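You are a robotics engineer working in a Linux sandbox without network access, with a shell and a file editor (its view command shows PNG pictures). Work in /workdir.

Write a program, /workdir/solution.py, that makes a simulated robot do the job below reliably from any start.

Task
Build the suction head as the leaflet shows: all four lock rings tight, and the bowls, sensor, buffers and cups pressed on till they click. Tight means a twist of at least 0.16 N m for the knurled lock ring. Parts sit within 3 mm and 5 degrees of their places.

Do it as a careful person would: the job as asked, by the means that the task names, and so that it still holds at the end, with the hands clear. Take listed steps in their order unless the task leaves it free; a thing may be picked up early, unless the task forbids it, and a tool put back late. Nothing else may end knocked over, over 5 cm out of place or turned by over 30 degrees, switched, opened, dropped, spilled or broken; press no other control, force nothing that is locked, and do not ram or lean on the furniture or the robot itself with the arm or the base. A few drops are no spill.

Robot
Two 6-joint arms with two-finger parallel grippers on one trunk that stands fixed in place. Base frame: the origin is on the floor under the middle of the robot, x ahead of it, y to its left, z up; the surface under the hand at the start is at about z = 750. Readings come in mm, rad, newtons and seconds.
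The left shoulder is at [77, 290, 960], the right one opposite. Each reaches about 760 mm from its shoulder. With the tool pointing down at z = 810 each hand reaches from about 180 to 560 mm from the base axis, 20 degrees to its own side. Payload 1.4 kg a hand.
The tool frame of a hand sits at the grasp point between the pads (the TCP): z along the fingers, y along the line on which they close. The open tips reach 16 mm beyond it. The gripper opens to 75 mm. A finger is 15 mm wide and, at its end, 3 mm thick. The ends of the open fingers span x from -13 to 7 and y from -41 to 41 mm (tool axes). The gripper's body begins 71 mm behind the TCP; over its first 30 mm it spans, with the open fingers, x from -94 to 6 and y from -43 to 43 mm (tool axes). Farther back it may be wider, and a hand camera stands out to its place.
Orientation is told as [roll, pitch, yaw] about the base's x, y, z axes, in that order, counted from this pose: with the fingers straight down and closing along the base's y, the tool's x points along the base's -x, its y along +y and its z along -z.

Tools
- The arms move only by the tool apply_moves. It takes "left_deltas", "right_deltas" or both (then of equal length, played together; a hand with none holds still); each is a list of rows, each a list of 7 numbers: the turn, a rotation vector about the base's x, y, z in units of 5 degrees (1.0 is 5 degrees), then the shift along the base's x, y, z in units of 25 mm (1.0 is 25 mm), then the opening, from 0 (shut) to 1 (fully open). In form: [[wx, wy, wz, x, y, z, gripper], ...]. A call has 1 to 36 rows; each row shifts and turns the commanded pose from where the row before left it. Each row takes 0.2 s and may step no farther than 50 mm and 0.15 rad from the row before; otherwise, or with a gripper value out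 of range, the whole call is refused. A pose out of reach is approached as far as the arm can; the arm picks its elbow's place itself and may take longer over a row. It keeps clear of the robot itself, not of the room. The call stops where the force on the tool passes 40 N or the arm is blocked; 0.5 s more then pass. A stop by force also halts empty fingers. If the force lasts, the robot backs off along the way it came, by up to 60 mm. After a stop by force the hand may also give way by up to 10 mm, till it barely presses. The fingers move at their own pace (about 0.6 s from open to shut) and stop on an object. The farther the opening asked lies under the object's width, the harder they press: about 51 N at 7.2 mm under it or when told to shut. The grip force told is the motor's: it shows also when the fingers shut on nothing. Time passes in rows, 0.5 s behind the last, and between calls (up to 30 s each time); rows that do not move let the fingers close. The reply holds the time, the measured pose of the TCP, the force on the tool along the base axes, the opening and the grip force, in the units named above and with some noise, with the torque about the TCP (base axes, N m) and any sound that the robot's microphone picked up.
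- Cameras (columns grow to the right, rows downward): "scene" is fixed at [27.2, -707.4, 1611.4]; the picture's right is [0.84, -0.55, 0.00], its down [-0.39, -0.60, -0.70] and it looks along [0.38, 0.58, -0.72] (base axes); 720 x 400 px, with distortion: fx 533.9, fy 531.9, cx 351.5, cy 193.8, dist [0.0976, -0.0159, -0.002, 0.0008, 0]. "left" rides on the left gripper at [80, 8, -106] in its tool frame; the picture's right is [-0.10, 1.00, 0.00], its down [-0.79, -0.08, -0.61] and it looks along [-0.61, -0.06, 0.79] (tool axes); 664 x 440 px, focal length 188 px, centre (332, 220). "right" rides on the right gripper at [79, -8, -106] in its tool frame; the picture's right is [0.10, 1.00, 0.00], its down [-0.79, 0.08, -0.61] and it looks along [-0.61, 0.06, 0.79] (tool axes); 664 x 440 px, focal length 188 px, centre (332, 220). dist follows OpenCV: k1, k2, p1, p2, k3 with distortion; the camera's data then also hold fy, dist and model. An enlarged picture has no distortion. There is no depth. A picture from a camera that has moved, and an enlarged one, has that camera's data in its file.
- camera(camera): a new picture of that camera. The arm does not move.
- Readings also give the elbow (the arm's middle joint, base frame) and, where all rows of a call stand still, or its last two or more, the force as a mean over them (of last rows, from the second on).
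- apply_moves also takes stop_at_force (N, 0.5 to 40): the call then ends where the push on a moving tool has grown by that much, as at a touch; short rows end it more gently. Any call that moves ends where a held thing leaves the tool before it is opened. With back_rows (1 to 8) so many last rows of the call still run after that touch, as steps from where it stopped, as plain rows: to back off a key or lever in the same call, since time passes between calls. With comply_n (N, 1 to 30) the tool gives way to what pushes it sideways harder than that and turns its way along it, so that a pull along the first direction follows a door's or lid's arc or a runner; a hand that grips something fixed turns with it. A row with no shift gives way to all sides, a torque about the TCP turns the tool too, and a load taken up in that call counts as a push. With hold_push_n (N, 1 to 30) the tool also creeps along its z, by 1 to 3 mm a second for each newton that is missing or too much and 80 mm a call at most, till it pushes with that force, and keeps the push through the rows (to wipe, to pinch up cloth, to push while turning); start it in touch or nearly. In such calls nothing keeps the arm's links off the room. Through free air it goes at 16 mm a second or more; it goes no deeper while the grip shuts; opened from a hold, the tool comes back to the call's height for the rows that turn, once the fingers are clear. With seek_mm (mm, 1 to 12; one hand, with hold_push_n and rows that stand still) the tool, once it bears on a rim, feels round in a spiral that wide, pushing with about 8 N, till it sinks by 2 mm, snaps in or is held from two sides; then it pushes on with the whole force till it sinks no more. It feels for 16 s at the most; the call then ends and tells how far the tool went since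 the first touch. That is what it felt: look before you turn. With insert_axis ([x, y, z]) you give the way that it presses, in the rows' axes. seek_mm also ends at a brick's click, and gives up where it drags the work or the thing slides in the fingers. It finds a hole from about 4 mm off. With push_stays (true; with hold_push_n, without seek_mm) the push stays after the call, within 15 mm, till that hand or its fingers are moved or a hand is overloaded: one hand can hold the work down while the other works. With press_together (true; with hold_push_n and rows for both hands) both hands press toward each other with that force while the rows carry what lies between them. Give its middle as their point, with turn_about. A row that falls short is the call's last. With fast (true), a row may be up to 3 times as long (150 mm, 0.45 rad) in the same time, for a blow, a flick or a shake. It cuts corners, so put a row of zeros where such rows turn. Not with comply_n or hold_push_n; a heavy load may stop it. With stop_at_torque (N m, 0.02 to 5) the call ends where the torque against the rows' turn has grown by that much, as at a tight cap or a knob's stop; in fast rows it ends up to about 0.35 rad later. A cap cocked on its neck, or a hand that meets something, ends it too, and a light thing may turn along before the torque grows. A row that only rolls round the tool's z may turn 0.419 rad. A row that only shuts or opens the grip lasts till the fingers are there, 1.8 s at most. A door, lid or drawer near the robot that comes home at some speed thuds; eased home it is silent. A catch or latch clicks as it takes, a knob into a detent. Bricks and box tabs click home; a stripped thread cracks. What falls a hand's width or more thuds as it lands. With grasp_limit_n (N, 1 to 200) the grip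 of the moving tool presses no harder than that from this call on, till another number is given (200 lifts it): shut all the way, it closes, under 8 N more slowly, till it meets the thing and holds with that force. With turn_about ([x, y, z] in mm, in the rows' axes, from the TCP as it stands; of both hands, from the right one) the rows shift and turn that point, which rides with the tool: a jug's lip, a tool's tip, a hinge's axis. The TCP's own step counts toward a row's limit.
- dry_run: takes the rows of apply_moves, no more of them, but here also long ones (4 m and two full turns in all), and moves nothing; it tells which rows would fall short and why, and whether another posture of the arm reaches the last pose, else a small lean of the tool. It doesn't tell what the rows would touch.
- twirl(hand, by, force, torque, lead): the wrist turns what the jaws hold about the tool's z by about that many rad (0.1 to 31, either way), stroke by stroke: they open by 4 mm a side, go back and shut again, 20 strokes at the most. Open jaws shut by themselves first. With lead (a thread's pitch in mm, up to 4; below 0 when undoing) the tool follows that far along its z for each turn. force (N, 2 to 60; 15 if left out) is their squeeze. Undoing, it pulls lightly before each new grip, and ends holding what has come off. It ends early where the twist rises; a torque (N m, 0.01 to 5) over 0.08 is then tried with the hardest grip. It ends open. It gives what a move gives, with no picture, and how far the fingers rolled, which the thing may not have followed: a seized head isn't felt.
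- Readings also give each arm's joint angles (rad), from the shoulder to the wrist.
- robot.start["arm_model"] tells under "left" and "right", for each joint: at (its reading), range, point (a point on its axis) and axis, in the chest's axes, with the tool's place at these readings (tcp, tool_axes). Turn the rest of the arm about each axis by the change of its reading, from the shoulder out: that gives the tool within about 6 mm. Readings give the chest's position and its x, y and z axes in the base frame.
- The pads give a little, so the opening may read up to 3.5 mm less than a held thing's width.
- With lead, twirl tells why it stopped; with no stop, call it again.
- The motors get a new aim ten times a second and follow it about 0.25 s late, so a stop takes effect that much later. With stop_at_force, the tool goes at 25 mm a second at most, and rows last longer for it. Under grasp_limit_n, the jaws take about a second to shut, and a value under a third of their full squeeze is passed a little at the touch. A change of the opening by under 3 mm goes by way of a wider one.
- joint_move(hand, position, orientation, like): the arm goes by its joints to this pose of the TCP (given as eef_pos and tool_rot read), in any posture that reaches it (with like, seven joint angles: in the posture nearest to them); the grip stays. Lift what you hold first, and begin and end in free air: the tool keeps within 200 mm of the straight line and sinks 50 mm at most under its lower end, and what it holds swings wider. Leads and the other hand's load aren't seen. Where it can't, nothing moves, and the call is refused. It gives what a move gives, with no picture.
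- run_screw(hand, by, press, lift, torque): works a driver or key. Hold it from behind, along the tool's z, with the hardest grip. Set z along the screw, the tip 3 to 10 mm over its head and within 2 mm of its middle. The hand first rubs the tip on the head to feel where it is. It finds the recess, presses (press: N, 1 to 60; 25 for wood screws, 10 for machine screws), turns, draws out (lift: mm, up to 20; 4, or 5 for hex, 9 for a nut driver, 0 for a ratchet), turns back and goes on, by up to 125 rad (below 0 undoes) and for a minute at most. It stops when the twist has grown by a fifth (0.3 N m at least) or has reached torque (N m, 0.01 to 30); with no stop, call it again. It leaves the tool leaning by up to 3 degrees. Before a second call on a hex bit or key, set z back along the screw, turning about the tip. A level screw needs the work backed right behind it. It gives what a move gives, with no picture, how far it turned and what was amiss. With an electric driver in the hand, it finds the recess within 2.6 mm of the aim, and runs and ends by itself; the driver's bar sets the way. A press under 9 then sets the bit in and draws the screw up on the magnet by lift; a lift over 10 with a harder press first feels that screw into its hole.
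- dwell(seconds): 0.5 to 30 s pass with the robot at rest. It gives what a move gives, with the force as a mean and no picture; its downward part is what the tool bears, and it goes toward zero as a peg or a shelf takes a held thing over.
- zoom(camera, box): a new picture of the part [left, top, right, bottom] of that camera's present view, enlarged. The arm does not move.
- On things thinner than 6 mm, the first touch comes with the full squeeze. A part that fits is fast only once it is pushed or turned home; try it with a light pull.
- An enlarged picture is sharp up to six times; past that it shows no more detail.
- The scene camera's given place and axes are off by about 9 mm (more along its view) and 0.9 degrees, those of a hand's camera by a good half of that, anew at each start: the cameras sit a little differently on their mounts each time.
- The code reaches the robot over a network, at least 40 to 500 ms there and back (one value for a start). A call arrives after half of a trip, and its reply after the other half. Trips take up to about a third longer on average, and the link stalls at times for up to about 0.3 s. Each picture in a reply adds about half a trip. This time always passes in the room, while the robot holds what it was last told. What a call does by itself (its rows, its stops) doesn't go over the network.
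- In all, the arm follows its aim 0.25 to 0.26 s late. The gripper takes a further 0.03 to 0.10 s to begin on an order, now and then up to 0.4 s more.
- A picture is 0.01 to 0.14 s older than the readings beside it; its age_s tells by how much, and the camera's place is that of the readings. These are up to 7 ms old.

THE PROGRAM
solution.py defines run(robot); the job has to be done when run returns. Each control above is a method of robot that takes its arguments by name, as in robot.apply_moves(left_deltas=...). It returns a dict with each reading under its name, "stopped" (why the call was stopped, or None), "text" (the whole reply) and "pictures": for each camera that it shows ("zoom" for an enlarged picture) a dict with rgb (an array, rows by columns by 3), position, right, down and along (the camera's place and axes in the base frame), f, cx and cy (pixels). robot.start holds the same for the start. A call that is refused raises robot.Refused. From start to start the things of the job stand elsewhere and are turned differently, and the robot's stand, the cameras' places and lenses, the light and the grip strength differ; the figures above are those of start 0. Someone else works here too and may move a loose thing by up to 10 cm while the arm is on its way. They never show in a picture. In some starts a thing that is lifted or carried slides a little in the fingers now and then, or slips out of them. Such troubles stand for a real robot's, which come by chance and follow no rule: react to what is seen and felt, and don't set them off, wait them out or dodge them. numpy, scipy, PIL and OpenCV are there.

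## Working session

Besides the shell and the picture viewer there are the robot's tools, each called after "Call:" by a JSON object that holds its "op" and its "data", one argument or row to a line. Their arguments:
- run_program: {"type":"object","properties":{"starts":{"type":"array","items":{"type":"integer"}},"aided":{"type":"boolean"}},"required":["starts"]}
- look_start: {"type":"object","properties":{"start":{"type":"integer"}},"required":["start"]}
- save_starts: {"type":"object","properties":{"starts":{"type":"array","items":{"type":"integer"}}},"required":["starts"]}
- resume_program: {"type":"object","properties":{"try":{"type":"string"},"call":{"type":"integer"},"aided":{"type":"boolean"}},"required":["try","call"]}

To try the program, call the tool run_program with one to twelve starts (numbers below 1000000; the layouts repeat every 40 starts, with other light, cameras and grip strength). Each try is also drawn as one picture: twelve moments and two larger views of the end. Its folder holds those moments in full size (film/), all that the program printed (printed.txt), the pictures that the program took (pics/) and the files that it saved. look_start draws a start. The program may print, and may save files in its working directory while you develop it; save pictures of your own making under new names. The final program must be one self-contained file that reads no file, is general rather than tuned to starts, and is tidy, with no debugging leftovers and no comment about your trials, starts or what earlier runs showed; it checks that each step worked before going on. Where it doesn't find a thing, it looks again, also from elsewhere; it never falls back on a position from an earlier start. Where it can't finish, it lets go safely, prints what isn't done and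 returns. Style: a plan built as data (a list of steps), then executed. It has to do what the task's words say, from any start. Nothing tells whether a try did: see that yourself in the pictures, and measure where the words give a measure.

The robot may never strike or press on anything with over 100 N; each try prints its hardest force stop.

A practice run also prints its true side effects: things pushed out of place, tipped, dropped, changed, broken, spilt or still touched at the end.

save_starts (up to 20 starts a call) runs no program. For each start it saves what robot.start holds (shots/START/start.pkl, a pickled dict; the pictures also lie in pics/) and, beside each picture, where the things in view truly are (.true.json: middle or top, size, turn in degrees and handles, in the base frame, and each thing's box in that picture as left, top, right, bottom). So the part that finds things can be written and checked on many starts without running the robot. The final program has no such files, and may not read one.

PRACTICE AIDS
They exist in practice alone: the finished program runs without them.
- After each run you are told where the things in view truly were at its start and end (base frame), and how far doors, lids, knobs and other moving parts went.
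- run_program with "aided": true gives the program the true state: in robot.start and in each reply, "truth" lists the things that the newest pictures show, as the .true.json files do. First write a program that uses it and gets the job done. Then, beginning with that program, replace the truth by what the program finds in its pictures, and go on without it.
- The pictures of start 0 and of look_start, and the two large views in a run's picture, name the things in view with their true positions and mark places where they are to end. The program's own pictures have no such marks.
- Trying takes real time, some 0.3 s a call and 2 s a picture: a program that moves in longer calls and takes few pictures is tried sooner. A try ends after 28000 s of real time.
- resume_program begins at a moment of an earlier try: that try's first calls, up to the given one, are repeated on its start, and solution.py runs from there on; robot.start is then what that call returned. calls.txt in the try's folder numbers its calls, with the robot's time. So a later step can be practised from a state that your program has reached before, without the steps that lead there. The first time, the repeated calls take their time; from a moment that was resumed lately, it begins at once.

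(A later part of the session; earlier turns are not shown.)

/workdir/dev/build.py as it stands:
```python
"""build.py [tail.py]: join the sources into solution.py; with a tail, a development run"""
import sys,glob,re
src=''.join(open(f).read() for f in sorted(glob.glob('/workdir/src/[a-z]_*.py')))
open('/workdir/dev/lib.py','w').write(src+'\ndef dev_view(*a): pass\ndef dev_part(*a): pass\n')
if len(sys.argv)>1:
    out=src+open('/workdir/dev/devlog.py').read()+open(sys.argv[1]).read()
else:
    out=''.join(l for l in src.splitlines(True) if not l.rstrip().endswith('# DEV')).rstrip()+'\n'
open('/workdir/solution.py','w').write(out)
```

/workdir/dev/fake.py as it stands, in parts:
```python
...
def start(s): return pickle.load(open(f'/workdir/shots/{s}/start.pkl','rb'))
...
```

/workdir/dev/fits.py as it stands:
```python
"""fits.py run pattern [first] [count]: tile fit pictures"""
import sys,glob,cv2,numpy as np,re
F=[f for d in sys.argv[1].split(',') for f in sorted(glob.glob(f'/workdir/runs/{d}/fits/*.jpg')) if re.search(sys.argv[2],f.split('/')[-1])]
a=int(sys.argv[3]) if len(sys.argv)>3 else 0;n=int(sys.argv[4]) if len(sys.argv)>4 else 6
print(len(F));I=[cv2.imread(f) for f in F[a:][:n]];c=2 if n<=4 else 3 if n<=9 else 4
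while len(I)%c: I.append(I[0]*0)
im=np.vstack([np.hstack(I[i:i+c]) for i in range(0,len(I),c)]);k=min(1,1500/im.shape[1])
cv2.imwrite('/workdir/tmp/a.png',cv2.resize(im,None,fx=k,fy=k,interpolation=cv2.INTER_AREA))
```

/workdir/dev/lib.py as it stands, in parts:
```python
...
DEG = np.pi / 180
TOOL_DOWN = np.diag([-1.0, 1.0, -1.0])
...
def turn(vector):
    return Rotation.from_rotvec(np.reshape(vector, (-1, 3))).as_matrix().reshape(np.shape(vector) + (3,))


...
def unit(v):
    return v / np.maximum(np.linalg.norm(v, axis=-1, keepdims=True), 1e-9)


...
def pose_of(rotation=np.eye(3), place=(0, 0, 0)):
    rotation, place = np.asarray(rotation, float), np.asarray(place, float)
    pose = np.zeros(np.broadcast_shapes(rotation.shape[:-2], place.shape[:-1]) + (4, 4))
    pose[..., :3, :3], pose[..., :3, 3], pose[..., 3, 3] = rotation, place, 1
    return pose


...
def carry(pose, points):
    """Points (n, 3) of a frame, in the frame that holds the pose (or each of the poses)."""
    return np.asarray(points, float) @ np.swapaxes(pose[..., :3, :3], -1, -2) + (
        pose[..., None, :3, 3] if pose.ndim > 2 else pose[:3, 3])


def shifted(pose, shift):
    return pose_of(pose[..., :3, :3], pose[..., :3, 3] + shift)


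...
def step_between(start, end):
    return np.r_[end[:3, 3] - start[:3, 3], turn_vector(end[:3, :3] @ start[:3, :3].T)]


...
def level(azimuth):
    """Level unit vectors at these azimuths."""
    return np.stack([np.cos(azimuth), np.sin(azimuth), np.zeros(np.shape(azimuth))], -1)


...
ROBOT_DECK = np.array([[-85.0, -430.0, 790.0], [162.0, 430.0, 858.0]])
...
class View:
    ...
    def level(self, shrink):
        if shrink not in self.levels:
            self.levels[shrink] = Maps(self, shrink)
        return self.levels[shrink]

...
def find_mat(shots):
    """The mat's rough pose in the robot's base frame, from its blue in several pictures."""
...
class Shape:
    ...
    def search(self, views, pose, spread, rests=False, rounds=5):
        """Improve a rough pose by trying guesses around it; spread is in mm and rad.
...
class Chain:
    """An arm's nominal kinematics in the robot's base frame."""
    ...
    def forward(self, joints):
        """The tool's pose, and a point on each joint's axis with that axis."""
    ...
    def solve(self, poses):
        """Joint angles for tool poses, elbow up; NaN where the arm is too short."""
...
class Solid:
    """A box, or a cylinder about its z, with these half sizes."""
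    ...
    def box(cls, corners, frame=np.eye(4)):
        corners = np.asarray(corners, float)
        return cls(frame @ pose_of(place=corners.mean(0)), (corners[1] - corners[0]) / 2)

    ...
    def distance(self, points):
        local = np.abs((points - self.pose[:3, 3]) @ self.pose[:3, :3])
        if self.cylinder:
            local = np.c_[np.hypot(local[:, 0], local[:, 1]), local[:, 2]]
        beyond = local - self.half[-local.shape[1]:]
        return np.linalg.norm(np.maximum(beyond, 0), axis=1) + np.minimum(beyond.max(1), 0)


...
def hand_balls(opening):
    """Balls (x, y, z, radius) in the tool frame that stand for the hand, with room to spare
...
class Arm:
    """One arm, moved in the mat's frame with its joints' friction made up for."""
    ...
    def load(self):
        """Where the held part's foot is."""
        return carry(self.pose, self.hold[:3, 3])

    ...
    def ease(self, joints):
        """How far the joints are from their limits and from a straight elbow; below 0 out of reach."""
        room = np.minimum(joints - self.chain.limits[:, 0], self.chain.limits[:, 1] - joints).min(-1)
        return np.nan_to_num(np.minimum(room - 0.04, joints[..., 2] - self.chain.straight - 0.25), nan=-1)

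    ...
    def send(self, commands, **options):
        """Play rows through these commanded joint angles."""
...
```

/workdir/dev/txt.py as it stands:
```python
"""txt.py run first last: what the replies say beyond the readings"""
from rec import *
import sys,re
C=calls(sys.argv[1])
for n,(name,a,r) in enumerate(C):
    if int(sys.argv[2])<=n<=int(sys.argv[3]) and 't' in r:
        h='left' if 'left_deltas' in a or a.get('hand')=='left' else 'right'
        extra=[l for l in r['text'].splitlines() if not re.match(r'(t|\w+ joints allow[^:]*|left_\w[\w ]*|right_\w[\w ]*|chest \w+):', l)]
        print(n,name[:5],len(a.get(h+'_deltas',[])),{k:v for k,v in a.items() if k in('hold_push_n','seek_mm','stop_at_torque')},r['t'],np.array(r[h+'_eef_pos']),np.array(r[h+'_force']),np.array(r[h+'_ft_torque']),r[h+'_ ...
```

```bash
cd /workdir/runs; sed -n '/STEP 5/,/STEP 6/p' 018_start3/dev.txt | cut -c1-150;  sed -n '/STEP 11/,/STEP 12/p' 018_start7/dev.txt | cut -c1-150; sed -n '/STEP 14/,/STEP 16/p' 018_start3/dev.txt | grep -E "lower|over"; grep -h stroke 018_start*/dev.txt | grep -B1 STOP | cut -c1-130 | tail -n 42; sed -n '1,/STEP 0/p' 018_start7/dev.txt | grep found
```

```text
STEP 5 tighten the ring at (38.0, 95.0) t 232.0
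sweep right 232.5 9.999999999999975
  land [ 0.51 -0.17  0.73]
  stroke True 225.0 w 24.1 [-1.45  2.55 -2.15] [-7.6, -4.0, -5.1] [-0.03, 0.09, 0.02] 245.7 
  stroke True 225.0 w 24.7 [-0.73  0.08  0.36] [-5.5, -2.4, -4.9] [-0.32, 0.11, 0.12] 255.0 
  stroke True 225.0 w 24.2 [-0.93  2.9   1.79] [-5.9, -2.8, -3.8] [-0.1, 0.01, 0.09] 263.9 
  stroke True 225.0 w 24.4 [-1.09  2.14  1.6 ] [-7.7, -3.0, -2.4] [-0.31, 0.33, 0.17] 272.3 
  stroke True 225.0 w 24.1 [-0.85  2.16 -0.33] [-4.1, -1.6, -4.7] [-0.06, 0.01, 0.12] 281.2 
  stroke True 225.0 w 24.6 [-0.75  2.18  0.15] [-9.7, -4.8, -2.4] [-0.08, -0.05, 0.12] 289.4 
  stroke True 225.0 w 24.4 [-0.14  2.35 -1.27] [3.6, 1.5, -2.2] [0.0, 0.08, 0.1] 299.2 
  stroke True 225.0 w 24.7 [-0.45  1.43 -0.36] [-4.2, -2.0, -3.5] [-0.23, 0.35, 0.15] 308.2 
  stroke False 225.0 w 24.5 [-1.16  1.52 -0.48] [-7.9, -5.4, -5.0] [0.04, -0.16, 0.1] 323.3 
  stroke False 127.5 w 24.7 [-1.35  0.12  2.26] [0.2, 0.4, -0.3] [-0.19, 0.08, -0.27] 336.1 STOP
  stroke False 0.0 w 24.4 [ 2.33 -3.27  1.79] [-2.3, -2.0, -1.7] [0.09, -0.05, -0.29] 341.4 STOP
  height ring 0.77 0.84 [37.81 94.75 26.78]
CHECKPOINT 6 231
STEP 6 slip on the ring at (38.0, -95.0) t 345.2
STEP 11 tighten the ring at (-38.0, -95.0) t 877.3
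sweep right 240.0 0.0
  land [-0.5  -1.3  -0.38]
  land [-0.26 -0.45  0.44]
  stroke True 232.5 w 24.1 [ 0.52  1.04 -1.18] [2.7, -1.8, 0.4] [-0.21, 0.08, 0.1] 894.6 
  stroke True 232.5 w 24.7 [ 0.29 -0.29  1.61] [2.0, -2.5, 4.0] [-0.23, 0.23, 0.07] 904.5 
  stroke True 232.5 w 24.8 [ 0.36 -0.59  0.71] [2.1, -1.6, 1.5] [-0.47, -0.07, 0.1] 914.7 
  stroke True 232.5 w 24.6 [ 0.26 -0.08  0.05] [4.1, -2.7, 1.2] [-0.03, 0.47, 0.07] 924.1 
  stroke True 232.5 w 23.8 [ 0.25 -0.52  1.08] [3.0, -1.9, 2.9] [-0.05, 0.3, 0.1] 934.3 
  stroke True 232.5 w 24.7 [ 0.41 -0.34  0.67] [2.6, -2.8, 3.5] [-0.05, 0.39, 0.06] 943.8 
  stroke True 232.5 w 24.7 [ 0.8  -0.69  1.48] [4.4, -3.0, 1.6] [-0.06, 0.44, 0.09] 953.3 
  stroke True 232.5 w 24.3 [ 0.32 -1.16  0.3 ] [4.1, -2.1, 1.6] [-0.09, 0.35, 0.07] 962.9 
  stroke False 232.5 w 24.2 [ 0.47 -0.49  1.32] [2.4, -2.6, 1.3] [-0.18, 0.1, 0.1] 978.0 
  stroke False 67.5 w 24.6 [0.81 2.16 2.08] [2.3, 0.3, 1.8] [-0.24, -0.17, -0.23] 987.8 STOP
  stroke False 7.5 w 24.9 [ 0.93 -1.21  1.24] [2.4, 0.0, 1.2] [-0.04, -0.19, -0.34] 993.4 STOP
  height ring 0.81 0.86 [-38.  -95.   26.4]
CHECKPOINT 12 507
STEP 12 slip on the filter at (30.0, 31.0) t 997.9
  over [-1.13  1.15 12.93] [-0.02 -0.36]
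  over [0.16 0.14 1.04] [-0.1  -0.05]
  lower [29.41 30.5  20.37] [0.1, -0.9, 2.2] False
  lower [29.35 30.39  6.  ] [1.0, 0.5, 1.9] False
  lower [30.14 30.47  0.8 ] [3.2, 0.6, 2.8] False
  lower [29.78 30.5  -0.03] [-5.7, -2.0, 1.6] True
  over [-0.72  2.33 14.13] [-0.1   0.27]
  over [ 1.16 -0.47  1.31] [-0.1  -0.34]
  over [0.27 0.54 1.69] [-0.24  0.13]
  lower [ 28.77 -30.81  21.71] [1.1, -1.4, 0.9] False
  lower [ 28.01 -30.84   7.52] [1.1, 0.4, 2.5] False
  lower [ 29.38 -31.     0.51] [1.0, -0.1, 2.4] True
  lower [ 29.49 -31.17   0.61] [-1.1, 0.0, 1.5] True
  stroke False 127.5 w 24.7 [-1.35  0.12  2.26] [0.2, 0.4, -0.3] [-0.19, 0.08, -0.27] 336.1 STOP
  stroke False 0.0 w 24.4 [ 2.33 -3.27  1.79] [-2.3, -2.0, -1.7] [0.09, -0.05, -0.29] 341.4 STOP
--
  stroke False 225.0 w 24.5 [ 0.84  2.14 -2.8 ] [8.8, -0.1, 0.2] [-0.14, 0.32, 0.11] 469.7 
  stroke False 135.0 w 24.8 [-2.88  1.31 -2.71] [-3.5, -0.2, -0.1] [-0.06, -0.05, -0.23] 482.9 STOP
  stroke False 7.5 w 24.1 [ 1.18 -3.42  1.04] [5.2, 2.3, 3.3] [-0.01, 0.08, -0.34] 488.3 STOP
--
  stroke False 232.5 w 24.2 [ 0.18  0.63 -0.98] [1.0, 0.8, 0.6] [-0.12, -0.22, 0.11] 627.6 
  stroke False 60.0 w 24.8 [ 0.29 -1.72  0.39] [3.7, 3.8, 2.6] [0.02, -0.16, -0.22] 636.6 STOP
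  stroke False 7.5 w 24.7 [ 1.06 -0.8  -0.04] [2.9, 2.7, 1.8] [0.21, -0.19, -0.25] 641.5 STOP
--
  stroke False 240.0 w 23.8 [-0.46 -0.69  0.65] [5.8, -1.8, 0.1] [0.1, 0.26, 0.34] 794.7 
  stroke False 7.5 w 24.2 [ 0.11 -0.52  2.32] [5.0, 2.7, 1.2] [-0.06, 0.16, -0.27] 801.4 STOP
  stroke False 0.0 w 23.9 [-0.65  0.38  0.78] [4.1, 1.8, 1.3] [0.0, -0.02, -0.27] 806.3 STOP
--
  stroke False 232.5 w 25.0 [ 1.05  1.42 -3.05] [5.8, -4.9, 0.1] [0.09, 0.06, 0.1] 319.3 
  stroke False 60.0 w 24.4 [ 1.74  0.35 -3.4 ] [5.1, -1.7, 0.5] [-0.28, -0.21, -0.25] 327.4 STOP
  stroke False 7.5 w 24.6 [-0.13  0.32 -2.55] [3.9, -0.9, 0.6] [0.02, -0.23, -0.31] 332.0 STOP
--
  stroke False 232.5 w 24.2 [-0.06  0.77 -2.9 ] [4.5, 1.2, 0.2] [-0.01, -0.1, 0.09] 470.3 
  stroke False 67.5 w 24.9 [ 0.85 -2.09 -1.4 ] [1.5, 2.5, 1.6] [0.01, -0.14, -0.14] 480.1 STOP
  stroke False 7.5 w 24.2 [ 0.7  -0.33 -1.25] [4.0, 4.2, 1.0] [0.13, -0.09, -0.3] 484.4 STOP
--
  stroke False 232.5 w 24.6 [ 1.01  0.23 -1.94] [4.9, -4.5, -0.2] [-0.08, 0.07, 0.1] 623.2 
  stroke False 67.5 w 24.5 [ 0.71  0.14 -0.23] [2.8, -0.7, 1.4] [-0.19, -0.15, -0.23] 631.9 STOP
  stroke False 7.5 w 24.7 [-0.64 -3.95 -0.39] [3.4, -1.4, 4.5] [0.17, -0.05, -0.33] 636.2 STOP
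--
  stroke False 232.5 w 24.8 [-0.69 -0.17 -2.93] [8.5, -1.5, -0.3] [-0.12, 0.3, 0.09] 484.4 
  stroke False 60.0 w 24.1 [-0.69  2.82 -2.63] [4.5, 0.3, 2.5] [-0.19, -0.28, -0.19] 494.2 STOP
  stroke False 7.5 w 24.3 [ 0.56 -0.28  0.18] [4.6, 0.8, 1.8] [0.06, -0.15, -0.36] 500.1 STOP
--
  stroke True 240.0 w 24.7 [ 0.6  -0.65  2.4 ] [3.9, -3.4, 0.8] [-0.21, 0.32, 0.07] 641.0 
  stroke False 232.5 w 24.6 [ 0.36 -0.79  1.76] [-1.5, 2.9, 0.5] [-0.04, -0.03, -0.21] 657.5 STOP
  stroke False 7.5 w 24.5 [-0.36  0.46  0.39] [3.4, -0.8, 1.4] [-0.12, -0.59, -0.34] 665.1 STOP
--
  stroke False 232.5 w 24.0 [-0.31 -0.12 -2.22] [2.2, -2.4, 0.9] [-0.04, -0.62, 0.07] 814.0 
  stroke False 60.0 w 24.4 [-1.32  3.66 -3.37] [3.2, 0.5, 1.4] [-0.09, -0.16, -0.19] 823.7 STOP
  stroke False 7.5 w 24.2 [-0.81  0.36  0.02] [3.7, 0.9, 1.2] [0.03, -0.2, -0.28] 829.5 STOP
--
  stroke False 232.5 w 24.2 [ 0.47 -0.49  1.32] [2.4, -2.6, 1.3] [-0.18, 0.1, 0.1] 978.0 
  stroke False 67.5 w 24.6 [0.81 2.16 2.08] [2.3, 0.3, 1.8] [-0.24, -0.17, -0.23] 987.8 STOP
  stroke False 7.5 w 24.9 [ 0.93 -1.21  1.24] [2.4, 0.0, 1.2] [-0.04, -0.19, -0.34] 993.4 STOP
  found spring [ -6.06 153.03  13.  ] [0. 0. 1.] True
  found spring [-65.75 453.17   1.  ] [0. 0. 1.] False
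  found spring [-83.89 379.11  13.  ] [0. 0. 1.] True
  found buffer [ -72.93 -290.82   28.  ] [0. 0. 1.] True
  found spring [-216.53  266.55    1.  ] [0. 0. 1.] False
  found filter [-220.84   80.73    0.  ] [0. 0. 1.] False
  found ring [-173.21  124.83    7.5 ] [0. 0. 1.] True
  found filter [-198.31  165.03   12.  ] [0. 0. 1.] False
  found ring [-164.78  359.92    7.5 ] [0. 0. 1.] True
  found bowl [ -16.93 -197.08   18.5 ] [0. 0. 1.] True
  found bowl [  45.14 -165.06   18.5 ] [0. 0. 1.] True
  found cup [-127.91 -126.91   18.  ] [0. 0. 1.] True
  found cup [  94.28 -409.98    6.  ] [0. 0. 1.] False
  found ring [-81.81 253.     7.5 ] [0. 0. 1.] True
  found cup [  87.33 -232.85   18.  ] [0. 0. 1.] False
  found ring [-174.6   238.12    7.5 ] [0. 0. 1.] True
  found buffer [-15.1  346.17  28.  ] [0. 0. 1.] True
  found sensor [ -97.2  -242.91   31.04] [ 0.23  0.08 -0.97] False
```

```bash
cd /workdir/dev; python fits.py 018_start5 "04(3[0-9]|4[0-9]|7[0-9]|8[0-9]).*ring" 0 6; cp ../tmp/a.png ../tmp/b.png; python fits.py 018_start8 spring 0 9
```

```text
6
9
```

View /workdir/tmp/b.png

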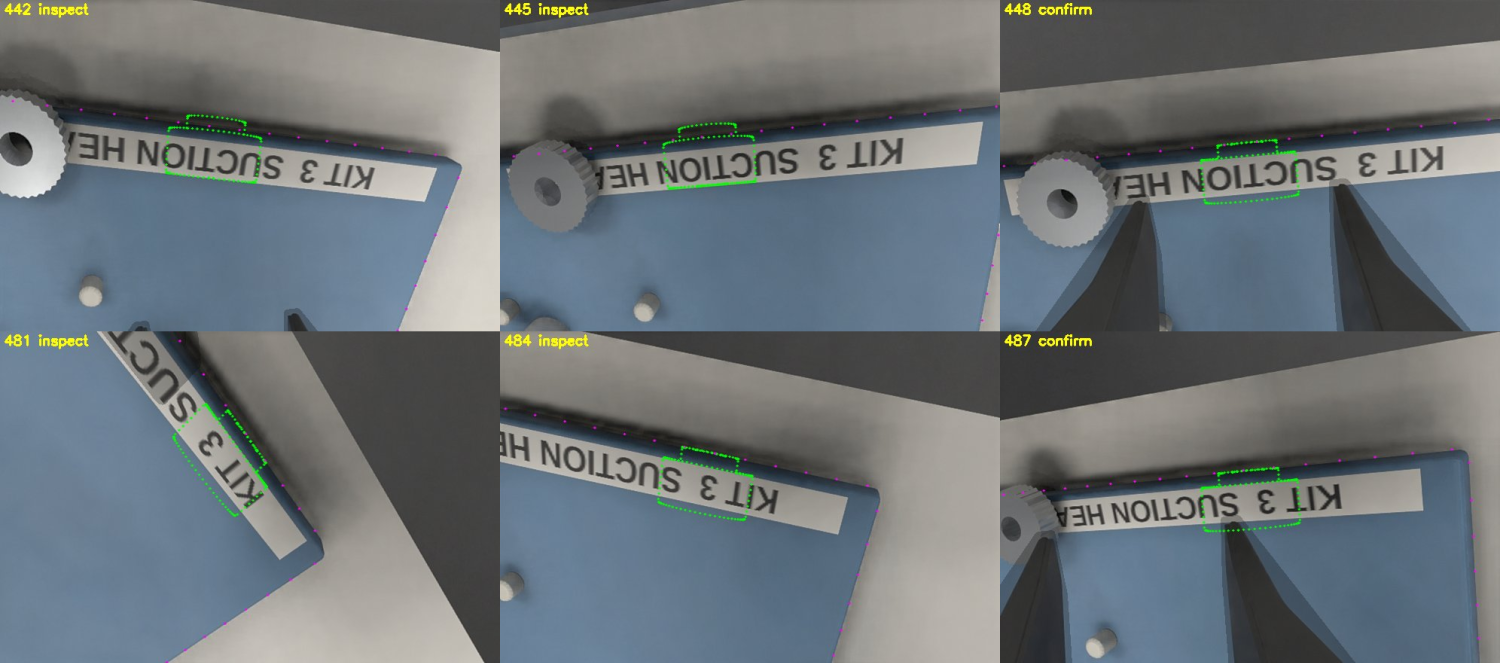

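View /workdir/tmp/a.png

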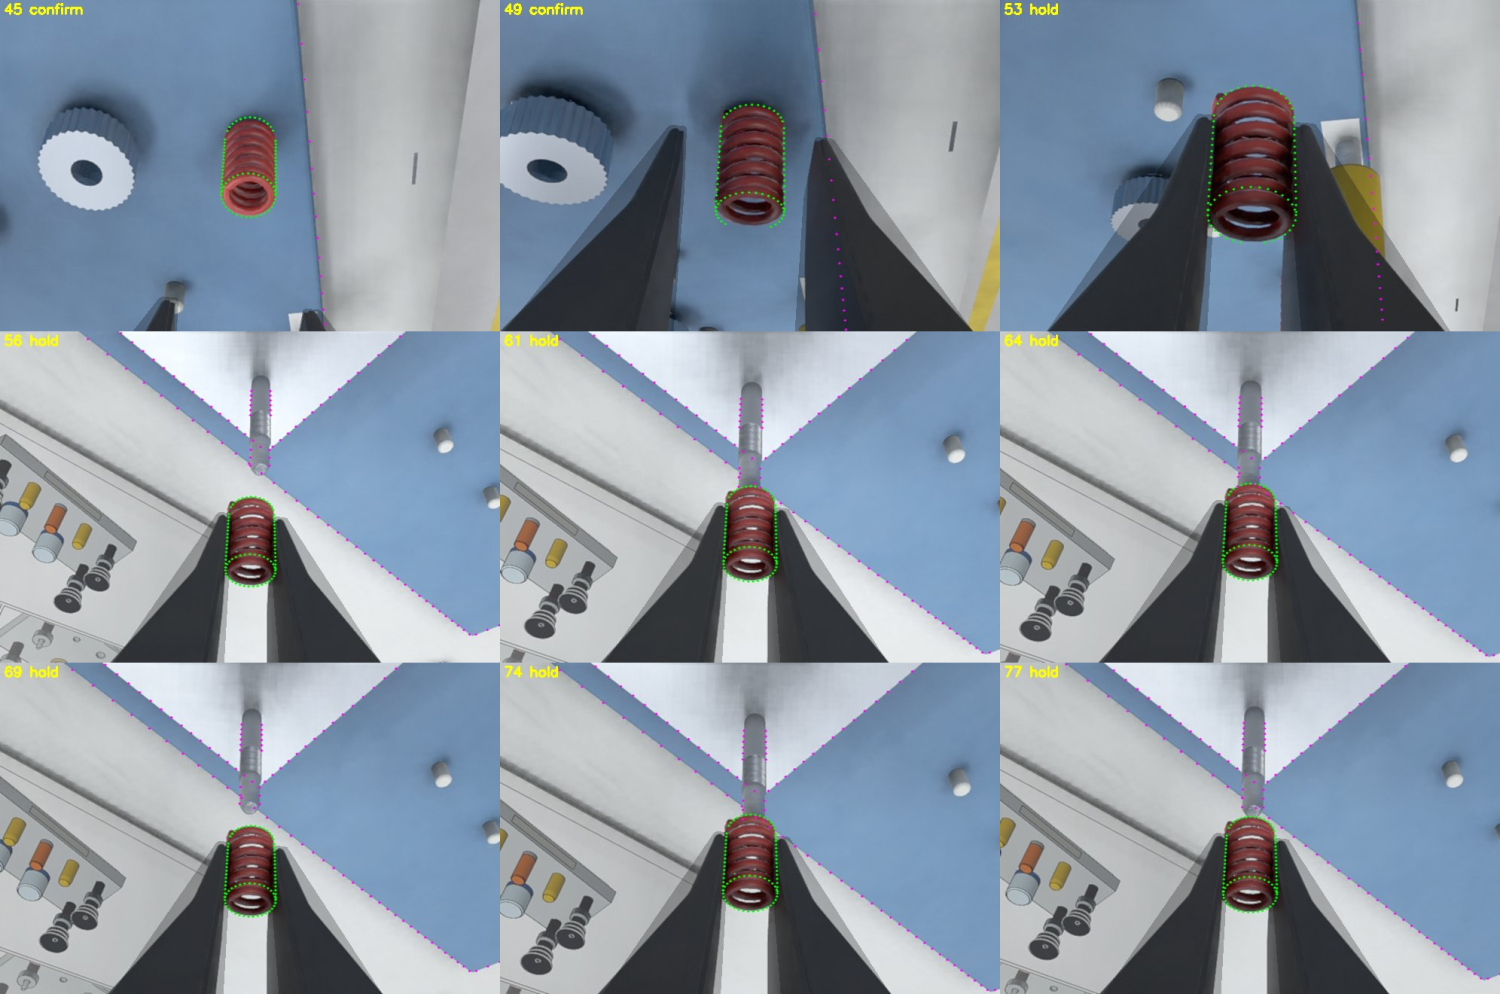

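```bash
cd /workdir/runs; grep -A600 "STEP 16" 018_start3/dev.txt | sed -n '109,400p' | grep -E "lower|pushed|eased|TROUBLE|press on|pick|SLID|height|NOT" | cut -c1-150 | head -70; cd ../dev; python txt.py 018_start3 799 816 | cut -c1-250
```

```text
  lower [-34.95   0.62  -4.7 ] [0.1, 0.9, 5.6] False
  pushed 18 [-31.46  -4.71  18.27] False [-10.3, 15.2, 16.5] None
  eased [-30.7   -4.72  20.91] [-0.1, 1.8, 2.3]
  pushed 24 [-28.27  -7.44  16.62] False [-10.3, 15.3, 22.1] None
  eased [-27.92  -7.59  20.04] [-1.6, 2.1, 2.8]
  pushed 30 [-25.4   -8.39  19.38] False [-1.2, 1.2, 3.4] stopped in row 14 (left hand): the force on the tool passed its limit at 42 N (the readings 
  eased [-25.43  -8.4   20.37] [-1.1, 1.6, 1.2]
press on the sensor at (-34.0, 0.0): the sensor does not click
TROUBLE 809
  lower [-130.42  112.69  -32.54] [0.3, 0.5, 2.4] False
pick sensor [-131.22  116.63   29.62] [0. 0. 1.] right tilt 10 cost 0.5 direct
  hold SLID 0.51 0.62 0.49 w 16.6 [  0.3   -8.16   2.14 -11.99  -0.69   0.  ]
  lower [-34.26  -0.38  -0.53] [2.6, 1.0, 8.8] False
  NOT IN 0
  lower [-33.91  -0.98  -0.53] [4.1, 1.4, 10.3] False
  NOT IN 0
  lower [-33.15   0.24  -0.29] [3.1, 1.4, 10.0] False
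  NOT IN 1.8
  lower [-35.36  -1.27   0.26] [2.9, 0.6, 8.3] False
  NOT IN -1.8
  lower [-31.     0.37  -0.72] [2.0, 0.6, 8.0] False
  NOT IN 3.6
  lower [-36.85  -0.8    0.28] [2.7, 0.4, 8.7] False
  NOT IN -3.6
press on the sensor at (-34.0, 0.0): the sensor does not go into its place
TROUBLE 886
  hold SLID 0.53 0.63 0.42 w 16.6 [-0.02 -4.45 -4.37 -7.01  0.16  0.  ]
  lower [-131.62  112.63  -33.78] [-0.1, 0.4, 1.8] False
press on the sensor at (-34.0, 0.0): the sensor is gone from its place
TROUBLE 904
pick sensor [-124.95  137.01    9.02] [0.22 0.98 0.  ] right tilt 70 cost 7.7 direct
  lower [-32.87  -1.15  -5.07] [-2.1, -1.8, 4.6] False
  lower [-32.67  -1.93  -6.44] [-2.7, 0.6, 7.6] False
  pushed 18 [-27.09  -5.7   19.09] False [-8.9, -1.2, 20.8] None
  eased [-27.04  -6.58  21.81] [-2.0, 3.8, 2.7]
  pushed 24 [-26.91  -4.99  20.4 ] False [-9.0, -4.2, 24.0] None
  eased [-27.14  -5.01  21.39] [-1.0, -2.8, 1.3]
  pushed 30 [-27.33  -5.64  18.23] False [-12.0, -3.9, 32.0] None
  eased [-26.6   -4.65  21.35] [-1.8, -1.6, 4.1]
press on the sensor at (-34.0, 0.0): the sensor does not click
TROUBLE 1033
  lower [-135.46 -259.71  -32.51] [-1.8, 2.4, 7.1] False
pick sensor [-142.33 -261.33   30.14] [0. 0. 1.] right tilt 10 cost 0.0 direct
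  hold SLID 0.52 0.64 0.51 w 16.5 [ 0.14 -6.22  2.05 -8.5  -0.31  0.  ]
  lower [-33.14   0.45  -0.09] [3.7, 0.6, 9.0] False
  NOT IN 0
  lower [-34.27  -0.52   0.1 ] [2.8, 1.5, 9.5] False
  NOT IN 0
  lower [-32.18   0.54   0.08] [2.8, 0.8, 7.6] False
  NOT IN 1.8
  lower [-34.69  -1.38   0.98] [4.2, 0.9, 9.7] False
  NOT IN -1.8
  lower [-31.18   1.63   0.08] [0.1, -0.4, 7.9] False
  NOT IN 3.6
  lower [-36.99  -0.9    1.26] [1.0, -1.5, 8.4] False
  NOT IN -3.6
press on the sensor at (-34.0, 0.0): the sensor does not go into its place
TROUBLE 1107
  hold SLID 0.55 0.68 0.51 w 16.5 [-0.05 -4.64 -4.85 -7.39  0.31 -0.  ]
  lower [-130.94  111.95  -34.21] [1.1, -0.1, 1.6] False
press on the sensor at (-34.0, 0.0): the sensor is gone from its place
TROUBLE 1125
pick sensor [-124.71  137.12    9.  ] [0.22 0.98 0.  ] right tilt 70 cost 7.7 direct
  lower [-32.5   -1.51  -4.85] [-1.6, -0.3, 5.6] False
  lower [-32.26  -2.17  -8.57] [-1.9, -0.5, 6.7] False
  pushed 18 [-23.52  -8.23  18.88] False [-8.9, 0.7, 19.5] None
  eased [-23.47  -9.13  22.  ] [-1.3, 5.0, -0.2]
  pushed 24 [-23.1   -8.25  20.41] False [-9.8, -3.5, 25.7] None
  eased [-23.08  -8.12  21.6 ] [-2.3, -0.9, 2.7]
  pushed 30 [-23.72  -8.12  18.22] False [-12.6, -4.9, 30.3] None
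800 apply 3 {} 1272.4 [ 392.2 -201.9  856.5] [0.1 0.9 5.6] [ 0.23  0.18 -0.02] 16.8 
801 apply 14 {'hold_push_n': 18} 1275.8 [ 395.1 -205.4  847.8] [-10.3  15.2  16.5] [0.56 0.34 0.11] 16.4 
802 apply 1 {} 1276.8 [ 395.1 -205.5  847.9] [-9.2 13.5 16.6] [0.55 0.34 0.05] 16.4 
803 joint 0 {} 1277.7 [ 395.9 -205.4  851.3] [-0.1  1.8  2.3] [0.04 0.03 0.  ] 16.4 
804 apply 14 {'hold_push_n': 24} 1281.1 [ 397.1 -207.   846.3] [-10.3  15.3  22.1] [0.67 0.43 0.06] 16.4 
805 apply 1 {} 1282.0 [ 396.7 -207.3  846.2] [-10.9  17.6  22. ] [0.61 0.41 0.09] 16.4 
806 joint 0 {} 1282.9 [ 397.4 -207.2  850.6] [-1.6  2.1  2.8] [-0.22 -0.19  0.01] 16.4 
807 apply 14 {'hold_push_n': 30} 1286.5 [ 398.8 -207.5  849.7] [-1.2  1.2  3.4] [-0.18 -0.23  0.05] 16.8 stops so far: 1, the hardest at 42 N | stopped in row 14 (left hand): the force on the tool passed its limit at 42 N (the readings are from after
808 apply 1 {} 1287.4 [ 398.9 -207.8  850.7] [-1.9  2.9  3.9] [-0.2  -0.14  0.04] 16.3 stops so far: 1, the hardest at 42 N
809 joint 0 {} 1288.2 [ 398.9 -207.4  851. ] [-1.1  1.6  1.2] [-0.26 -0.21  0.02] 16.3 stops so far: 1, the hardest at 42 N
810 apply 1 {} 1289.1 [ 398.8 -207.5  851. ] [-0.2  1.7  0.8] [-0.28 -0.22  0.03] 16.3 stops so far: 1, the hardest at 42 N
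811 joint 0 {} 1290.0 [ 398.8 -207.5  851.1] [-0.2  0.7  0.9] [-0.33 -0.22  0.06] 16.3 stops so far: 1, the hardest at 42 N
812 apply 4 {} 1291.5 [ 398.1 -207.2  854.2] [ 2.  -1.6 -6.5] [-0.45 -0.39 -0.04] 16.3 stops so far: 1, the hardest at 42 N
813 apply 4 {} 1292.9 [ 400.5 -210.6  940.6] [-1.9  4.4 -0.9] [-0.05 -0.09 -0.09] 16.3 stops so far: 1, the hardest at 42 N
814 apply 9 {} 1295.4 [296.  -91.8 860.8] [ 1.5 -3.4 -1.1] [0.07 0.03 0.07] 16.3 stops so far: 1, the hardest at 42 N
```

```bash
cd /workdir/dev; cat > e_dry.py <<'EOF'

def rows_of(last, poses):
    rows = []
    for pose in poses:
        step = step_between(last, pose); last = pose
        rows.append([float(v) for v in (*step[3:] / (5 * DEG), *step[:3] / 25, 0.5)])
    return rows
def main(robot):
    mat = find_mat(robot.start["pictures"].values())
    arms = [Arm(robot, hand, mat) for hand in ("left", "right")]
    rng = np.random.default_rng(int(abs(robot.start['left_eef_pos'][0]) * 10)); out = []
    for arm in arms:
        other = arms[arm is arms[0]]
        for a, sw in ((other, 70), (arm, 0)):
            swing = turn(a.side * sw * DEG * Z); place = a.chain.points[0] * [1, 1, 0] + swing @ [240 if sw else 300, 0, 1000]
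            a.opening = 37.5; a.send(np.linspace(a.reading, a.chain.solve(pose_of(swing @ TOOL_DOWN, place)), 12)[1:])
        n = 0
        while n < 330:
            p = np.array([rng.uniform(110, 230), arm.side * rng.uniform(-60, 560), rng.uniform(750, 900)])
            R = turn(rng.uniform(0, 75) * DEG * rng.uniform(0.2, 1) * level(rng.uniform(0, 6.3))) @ turn(rng.uniform(0, 6.3) * Z) @ TOOL_DOWN
            d = unit(np.array([1, rng.normal() * 0.3, rng.uniform(0, 0.8)]))
            poses = shifted(pose_of(R, p), np.linspace(125, 0, 26)[:, None] * d)
            q = arm.chain.solve(poses)
            ok = arm.ease(q) > 0.02
            k = np.argmin(ok) if not ok.all() else len(ok)
            if k < 14: continue
            lead = arm.chain.forward(np.linspace(arm.reading, q[0], 10)[1:-1])[0]
            P = np.r_[lead, poses[:k]]
            r = robot.dry_run(**{arm.hand + '_deltas': rows_of(arm.command, P)}); n += 1
            out.append((arm.hand, P, r['text']))
            if n < 6: print(list(r.keys()), r['text'])
    pickle.dump((out, {a.hand: a.chain.__dict__ for a in arms}), open('dry.pkl', 'wb'))
EOF
python build.py e_dry.py
```

```text
(no output)
```

Call:
{"op": "run_program", "data": {
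  "starts": [5,7,3]
}}

```text
start 5: the program ran to its end; ended at 57 s after 664 calls; force stops 0; side effects: none; picture: runs/019_start5/film.png
truly, at the start (base frame, mm): coil spring middle [234.0, 337.0, 775.0], turned 80.0 degrees; coil spring middle [352.0, 431.0, 763.0], turned 55.0 degrees; coil spring middle [313.0, 288.0, 775.0], turned -127.0 degrees; coil spring middle [299.0, 102.0, 775.0], turned 103.0 degrees; air filter middle [289.0, -56.0, 774.0], turned -105.0 degrees; air filter middle [263.0, 238.0, 774.0], turned -32.0 degrees; knurled lock ring middle [265.0, 153.0, 769.0], turned -28.0 degrees; suction cup middle [200.0, -69.0, 780.0], turned -109.0 degrees; knurled lock ring middle [202.0, 266.0, 769.0], turned -90.0 degrees; suction cup middle [202.0, -250.0, 780.0], turned 101.0 degrees; knurled lock ring middle [355.0, 188.0, 769.0], turned -46.0 degrees; suction cup middle [466.0, -336.0, 780.0], turned 165.0 degrees; knurled lock ring middle [279.0, 361.0, 769.0], turned 38.0 degrees; suction cup middle [471.0, -410.0, 768.0], turned -119.0 degrees; filter bowl middle [270.0, -214.0, 780.0], turned 38.0 degrees; buffer peg middle [385.0, 240.0, 790.0], turned -38.0 degrees
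truly, at the end (base frame, mm): coil spring middle [234.0, 337.0, 775.0], turned 80.0 degrees; coil spring middle [352.0, 431.0, 763.0], turned 55.0 degrees; coil spring middle [313.0, 288.0, 775.0], turned -127.0 degrees; coil spring middle [299.0, 102.0, 775.0], turned 103.0 degrees; air filter middle [289.0, -56.0, 774.0], turned -105.0 degrees; air filter middle [263.0, 238.0, 774.0], turned -32.0 degrees; knurled lock ring middle [265.0, 153.0, 769.0], turned -28.0 degrees; suction cup middle [200.0, -69.0, 780.0], turned -109.0 degrees; knurled lock ring middle [202.0, 266.0, 769.0], turned -90.0 degrees; suction cup middle [202.0, -250.0, 780.0], turned 101.0 degrees; knurled lock ring middle [355.0, 188.0, 769.0], turned -46.0 degrees; suction cup middle [466.0, -336.0, 780.0], turned 165.0 degrees; knurled lock ring middle [279.0, 361.0, 769.0], turned 38.0 degrees; suction cup middle [471.0, -410.0, 768.0], turned -119.0 degrees; filter bowl middle [270.0, -214.0, 780.0], turned 38.0 degrees; buffer peg middle [385.0, 240.0, 790.0], turned -38.0 degrees
wall 244 cpu 4

start 7: the program ran to its end; ended at 291 s after 664 calls; force stops 0; side effects: none; picture: runs/019_start7/film.png
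truly, at the start (base frame, mm): coil spring middle [493.0, -269.0, 775.0], turned 90.0 degrees; coil spring middle [598.0, -55.0, 775.0], turned -120.0 degrees; coil spring middle [663.0, -16.0, 763.0], turned -155.0 degrees; coil spring middle [425.0, -40.0, 763.0], turned 120.0 degrees; air filter middle [290.0, -168.0, 762.0], turned 74.0 degrees; air filter middle [366.0, -125.0, 774.0], turned -64.0 degrees; knurled lock ring middle [510.0, -145.0, 769.0], turned 43.0 degrees; suction cup middle [209.0, -381.0, 780.0], turned -129.0 degrees; knurled lock ring middle [528.0, -11.0, 769.0], turned -135.0 degrees; knurled lock ring middle [355.0, -171.0, 769.0], turned -132.0 degrees; suction cup middle [286.0, -608.0, 780.0], turned 145.0 degrees; knurled lock ring middle [434.0, -91.0, 769.0], turned 61.0 degrees; suction cup middle [165.0, -738.0, 768.0], turned 18.0 degrees; filter bowl middle [238.0, -509.0, 780.0], turned -56.0 degrees; buffer peg middle [623.0, -127.0, 790.0], turned -53.0 degrees; filter bowl middle [304.0, -530.0, 780.0], turned 53.0 degrees
truly, at the end (base frame, mm): coil spring middle [493.0, -269.0, 775.0], turned 90.0 degrees; coil spring middle [598.0, -55.0, 775.0], turned -120.0 degrees; coil spring middle [663.0, -16.0, 763.0], turned -155.0 degrees; coil spring middle [425.0, -40.0, 763.0], turned 120.0 degrees; air filter middle [290.0, -168.0, 762.0], turned 74.0 degrees; air filter middle [366.0, -125.0, 774.0], turned -64.0 degrees; knurled lock ring middle [510.0, -145.0, 769.0], turned 43.0 degrees; suction cup middle [209.0, -381.0, 780.0], turned -129.0 degrees; knurled lock ring middle [528.0, -11.0, 769.0], turned -135.0 degrees; knurled lock ring middle [355.0, -171.0, 769.0], turned -132.0 degrees; suction cup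 middle [286.0, -608.0, 780.0], turned 145.0 degrees; knurled lock ring middle [434.0, -91.0, 769.0], turned 61.0 degrees; suction cup middle [165.0, -738.0, 768.0], turned 18.0 degrees; filter bowl middle [238.0, -509.0, 780.0], turned -56.0 degrees; buffer peg middle [623.0, -127.0, 790.0], turned -53.0 degrees; filter bowl middle [304.0, -530.0, 780.0], turned 53.0 degrees
wall 475 cpu 4

start 3: the program ran to its end; ended at 117 s after 664 calls; force stops 0; side effects: none; picture: runs/019_start3/film.png
truly, at the start (base frame, mm): coil spring middle [412.0, 85.0, 775.0], turned -96.0 degrees; coil spring middle [231.0, 55.0, 763.0], turned -137.0 degrees; coil spring middle [314.0, 59.0, 775.0], turned 38.0 degrees; coil spring middle [360.0, -145.0, 775.0], turned -145.0 degrees; air filter middle [299.0, 123.0, 774.0], turned -15.0 degrees; air filter middle [425.0, 267.0, 762.0], turned -90.0 degrees; knurled lock ring middle [452.0, 189.0, 769.0], turned 127.0 degrees; suction cup middle [227.0, -430.0, 765.0], turned 38.0 degrees; knurled lock ring middle [453.0, -27.0, 769.0], turned 53.0 degrees; suction cup middle [337.0, -335.0, 780.0], turned -32.0 degrees; knurled lock ring middle [295.0, -38.0, 769.0], turned -105.0 degrees; suction cup middle [402.0, -404.0, 780.0], turned 37.0 degrees; knurled lock ring middle [340.0, -24.0, 769.0], turned 171.0 degrees; suction cup middle [479.0, -564.0, 780.0], turned 89.0 degrees; filter bowl middle [507.0, -414.0, 780.0], turned 10.0 degrees; buffer peg middle [359.0, -77.0, 790.0], turned -134.0 degrees
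truly, at the end (base frame, mm): coil spring middle [412.0, 85.0, 775.0], turned -96.0 degrees; coil spring middle [231.0, 55.0, 763.0], turned -137.0 degrees; coil spring middle [314.0, 59.0, 775.0], turned 38.0 degrees; coil spring middle [360.0, -145.0, 775.0], turned -145.0 degrees; air filter middle [299.0, 123.0, 774.0], turned -15.0 degrees; air filter middle [425.0, 267.0, 762.0], turned -90.0 degrees; knurled lock ring middle [452.0, 189.0, 769.0], turned 127.0 degrees; suction cup middle [227.0, -430.0, 765.0], turned 38.0 degrees; knurled lock ring middle [453.0, -27.0, 769.0], turned 53.0 degrees; suction cup middle [337.0, -335.0, 780.0], turned -32.0 degrees; knurled lock ring middle [295.0, -38.0, 769.0], turned -105.0 degrees; suction cup middle [402.0, -404.0, 780.0], turned 37.0 degrees; knurled lock ring middle [340.0, -24.0, 769.0], turned 171.0 degrees; suction cup middle [479.0, -564.0, 780.0], turned 89.0 degrees; filter bowl middle [507.0, -414.0, 780.0], turned 10.0 degrees; buffer peg middle [359.0, -77.0, 790.0], turned -134.0 degrees
wall 293 cpu 3
```

```bash
cd /workdir/dev; head -c 2500 ../runs/019_start5/dev.txt; cat > dry.py <<'EOF'
from rec import *
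import re,collections
D=[];cnt=collections.Counter()
for s in (5,7,3):
    out,ch=pickle.load(open(f'/workdir/runs/019_start{s}/dry.pkl','rb'))
    for hand,P,t in out:
        for m in re.findall(r'\(row \d+: ([^;)]*)',t): cnt[m]+=1
print(cnt)
EOF
python dry.py
```

```text
['stopped', 'text', 'left hand would fall short', 'pictures'] left hand would fall short: row 15, 16, 17, 18, 19, 20, 21, 22, 23, 24, 25, 26, 27, 28, 29, 30, 31, 32, 33, 34 (row 15: the arm would meet the robot's body; short by 6.0 mm and 0.0 rad; no clear posture reaches the last pose from here)
['stopped', 'text', 'left hand would fall short', 'pictures'] left hand would fall short: row 26, 27, 28, 29, 30, 31, 32, 33, 34 (row 26: the arm would meet the robot's body; short by 4.0 mm and 0.0 rad; no clear posture reaches the last pose from here)
['stopped', 'text', 'left hand would fall short', 'pictures'] left hand would fall short: row 27, 28, 29, 30, 31, 32, 33, 34 (row 27: the arm would meet the robot's body; short by 4.0 mm and 0.0 rad; no clear posture reaches the last pose from here)
['stopped', 'text', 'every row is in reach', 'pictures'] every row is in reach
['stopped', 'text', 'every row is in reach', 'pictures'] every row is in reach
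['stopped', 'text', 'right hand would fall short', 'pictures'] right hand would fall short: row 21, 22, 23, 24, 25, 26, 27, 28, 29, 30 (row 21: the arm would meet the robot's body; short by 6.0 mm and 0.0 rad; no clear posture reaches the last pose from here)
['stopped', 'text', 'right hand would fall short', 'pictures'] right hand would fall short: row 23, 24, 25, 26, 27, 28, 29, 30, 31, 32, 33, 34 (row 23: the arm would meet the robot's body; short by 7.0 mm and 0.0 rad; no clear posture reaches the last pose from here)
['stopped', 'text', 'every row is in reach', 'pictures'] every row is in reach
['stopped', 'text', 'right hand would fall short', 'pictures'] right hand would fall short: row 16, 17, 18, 19, 20, 21, 22, 23, 24, 25, 26, 27, 28, 29, 30, 31, 32, 33, 34 (row 16: the arm would meet the robot's body; short by 6.0 mm and 0.0 rad; no clear posture reaches the last pose from here)
['stopped', 'text', 'right hand would fall short', 'pictures'] right hand would fall short: row 30, 31, 32, 33, 34 (row 30: the arm would meet the robot's body; short by 6.0 mm and 0.0 rad; no clear posture reaches the last pose from here; it does with the tool turned by [-0.052, 0.524, -0.07] rad about the base axes)
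Counter({"the arm would meet the robot's body": 1124})
```

```bash
cd /workdir/dev; cat > dry.py <<'EOF'
from rec import *
import re,collections
B=[];OK=[]
for s in (5,7,3):
    out,ch=pickle.load(open(f'/workdir/runs/019_start{s}/dry.pkl','rb'))
    CH={}
    for h in ch: CH[h]=Chain.__new__(Chain);CH[h].__dict__=ch[h]
    print(ch['left']['points'][0],ch['right']['points'][0])
    for hand,P,t in out:
        m=re.search(r'\(row (\d+): ',t);k=int(m[1])-1 if m else len(P)
        def pts(p):
            q=CH[hand].solve(p);return p,CH[hand].forward(q)[1],q,hand
        if m and k>9: B.append(pts(P[k]));OK.append(pts(P[k-1]))
        if not m: OK.append(pts(P[-1]))
pickle.dump((B,OK),open('/workdir/tmp/dry.pkl','wb'))
balls=hand_balls(37)
deck=Solid.box(ROBOT_DECK)
R=[]
for p,pt,q,hand in B:
    c=carry(p,balls[:,:3]);g=deck.distance(c)-balls[:,3];i=np.argmin(g)
    col=np.hypot(c[:,0]-pt[0,0],c[:,1]-pt[0,1])-balls[:,3];j=np.argmin(col)
    R.append((g[i],*balls[i],*c[i],col[j],*balls[j],*c[j]))
R=np.array(R);print(len(R),np.percentile(R[:,0],[1,10,25,50,75,90,99]))
np.set_printoptions(precision=0)
print(R[np.argsort(-R[:,0])][:330:8])
EOF
python dry.py
```

```text
[ 60.  300.  919.1] [  60.  -300.   919.1]
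[ 60.  300.  919.1] [  60.  -300.   919.1]
[ 60.  300.  919.1] [  60.  -300.   919.1]
1058 [-18.91  -9.34  -5.15  -3.07  -0.91   7.78  54.47]
[[  77.   88.    0. -120.   27.  141.  298.  962.   54.   88.    0. -120.   27.  141.  298.  962.]
 [  56.    7.  -22.   16.    0.  181.  292.  911.    8.   88.    0. -120.   27.   92.  285. 1043.]
 [  50.    7.  -42.  -58.    4.  215. -315.  868.   48.   88.    0. -120.   27.  134. -288.  938.]
 [  42.    7.   32.  -27.    2.  177. -315.  899.   17.  -44.    0. -175.   38.  102. -334. 1039.]
 [  37.    7.  -38.  -46.    3.  188. -382.  888.   52.   88.    0. -120.   27.  136. -321.  973.]
 [  31.   -9.  -18.   16.    0.  140. -331.  889.   59.   -7.  -30.  -86.   20.  134. -328.  992.]
 [  27.    7.   26.  -10.    0.  188.  342.  867.   51.   88.    0. -120.   27.  131.  269.  971.]
 [  22.    7.  -22.   16.    0.  163. -303.  880.   54.  -44.    0. -175.   38.  151. -314. 1078.]
 [  20.    7.   22.   16.    0.  148.  259.  878.   60.  -22.   30.  -86.   20.  131.  263.  982.]
 [  17.    7.  -35.  -36.    2.  176. -392.  871.   51.   88.    0. -120.   27.  138. -292.  930.]
 [  14.    7.   29.  -18.    1.  175. -152.  865.   57.   88.    0. -120.   27.   94. -223.  945.]
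 [  11.    7.   38.  -46.    3.  174. -176.  865.   51.   88.    0. -120.   27.  110. -241.  938.]
 [  10.    7.  -22.   16.    0.  172. -348.  841.   47.   88.    0. -120.   27.  134. -306.  991.]
 [   8.  -83.   42.  -58.    4.  168. -327.  868.   59.  -83.  -42.  -58.    4.  122. -311.  935.]
 [   6.    7.  -24.    2.    0.  168. -298.  859.   39.  -44.    0. -175.   38.  129. -335. 1036.]
 [   5.   88.    0. -120.   27.  111.  303.  890.   24.   88.    0. -120.   27.  111.  303.  890.]
 [   4.  -83.   42.  -58.    4.  157.  422.  866.  113.  -44.    0. -175.   38.  153.  418.  996.]
 [   3.   -9.   18.   16.    0.  149. -269.  861.   58.  -37.   30.  -86.   20.  120. -250.  962.]
 [   3.  -83.  -42.  -58.    4.  165.  148.  863.  153.   -7.  -30.  -86.   20.  210.  214.  881.]
 [   2.  -71.  -38.  -46.    3.  167.  -27.  853.  270.   88.    0. -120.   27.  282.  102.  900.]
 [   1.  -83.  -42.  -58.    4.  165.   32.  862.  249.    7.  -42.  -58.    4.  187.   82.  934.]
 [   1.  -83.   42.  -58.    4.  165. -397.  862.   75.  -83.  -42.  -58.    4.  122. -348.  913.]
 [   1.    7.   22.   16.    0.  163.  167.  848.  112.   -7.   30.  -86.   20.  185.  256.  895.]
 [   1.    7.   22.   16.    0.  162.  430.  852.   87.   88.    0. -120.   27.  155.  362.  996.]
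 [   0.    7.   22.   16.    0.  162.  419.  810.   55.   88.    0. -120.   27.  126.  349.  949.]
 [  -0.    2.  -22.   16.    0.  162.   53.  858.  158.   88.    0. -120.   27.  151.  139.  995.]
 [  -0.   -9.  -18.   16.    0.  160. -329.  858.   62.  -51.  -30.  -86.   20.  116. -360.  955.]
 [  -0.    2.   18.   16.    0.  158. -428.  858.  156.    7.   22.   16.    0.  155. -424.  862.]
 [  -0.  -71.  -18.  -46.    3.  165. -430.  852.  148.  -83.  -42.  -58.    4.  152. -422.  876.]
 [  -0.  -16.   42.  -58.    4.  161. -433.  851.  150.  -66.   30.  -86.   20.  198. -400.  883.]
 [  -1.    7.   23.    7.    0.  161. -429.  857.  148.    7.   42.  -58.    4.  160. -414.  923.]
 [  -1.    7.   32.  -27.    2.  163.   -7.  851.  198.   88.    0. -120.   27.  174. -106.  931.]
 [  -1.  -30.   29.  -18.    1.  161.  359.  858.   82.  -37.   30.  -86.   20.  156.  333.  921.]
 [  -1.    7.   22.   16.    0.  161. -395.  827.  130.   88.    0. -120.   27.  154. -426.  984.]
 [  -1.   -4.   42.  -58.    4.  164.  432.  853.  159.    7.   42.  -58.    4.  169.  421.  853.]
 [  -1.   88.    0. -120.   27.  108.  358.  884.   49.   88.    0. -120.   27.  108.  358.  884.]
 [  -1.   -9.   22.   16.    0.  121.    4.  857.  251.   88.    0. -120.   27.  193.  -56.  997.]
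 [  -1.   -3.   22.   12.    0.  161.  -82.  856.  110.   88.    0. -120.   27.  169. -217.  945.]
 [  -1.    7.  -22.   16.    0.  161. -334.  826.   54.   88.    0. -120.   27.  141. -302.  981.]
 [  -1.    7.   42.  -58.    4.  165.  -89.  853.  187.    7.   22.   16.    0.  164. -145.  800.]
 [  -1.    7.  -22.   16.    0.  161. -158.  800.  174.    7.  -22.   16.    0.  161. -158.  800.]
 [  -2.    7.  -22.   16.    0.  160.  -71.  814.  234.    7.  -42.  -58.    4.  177.  -93.  886.]]
```

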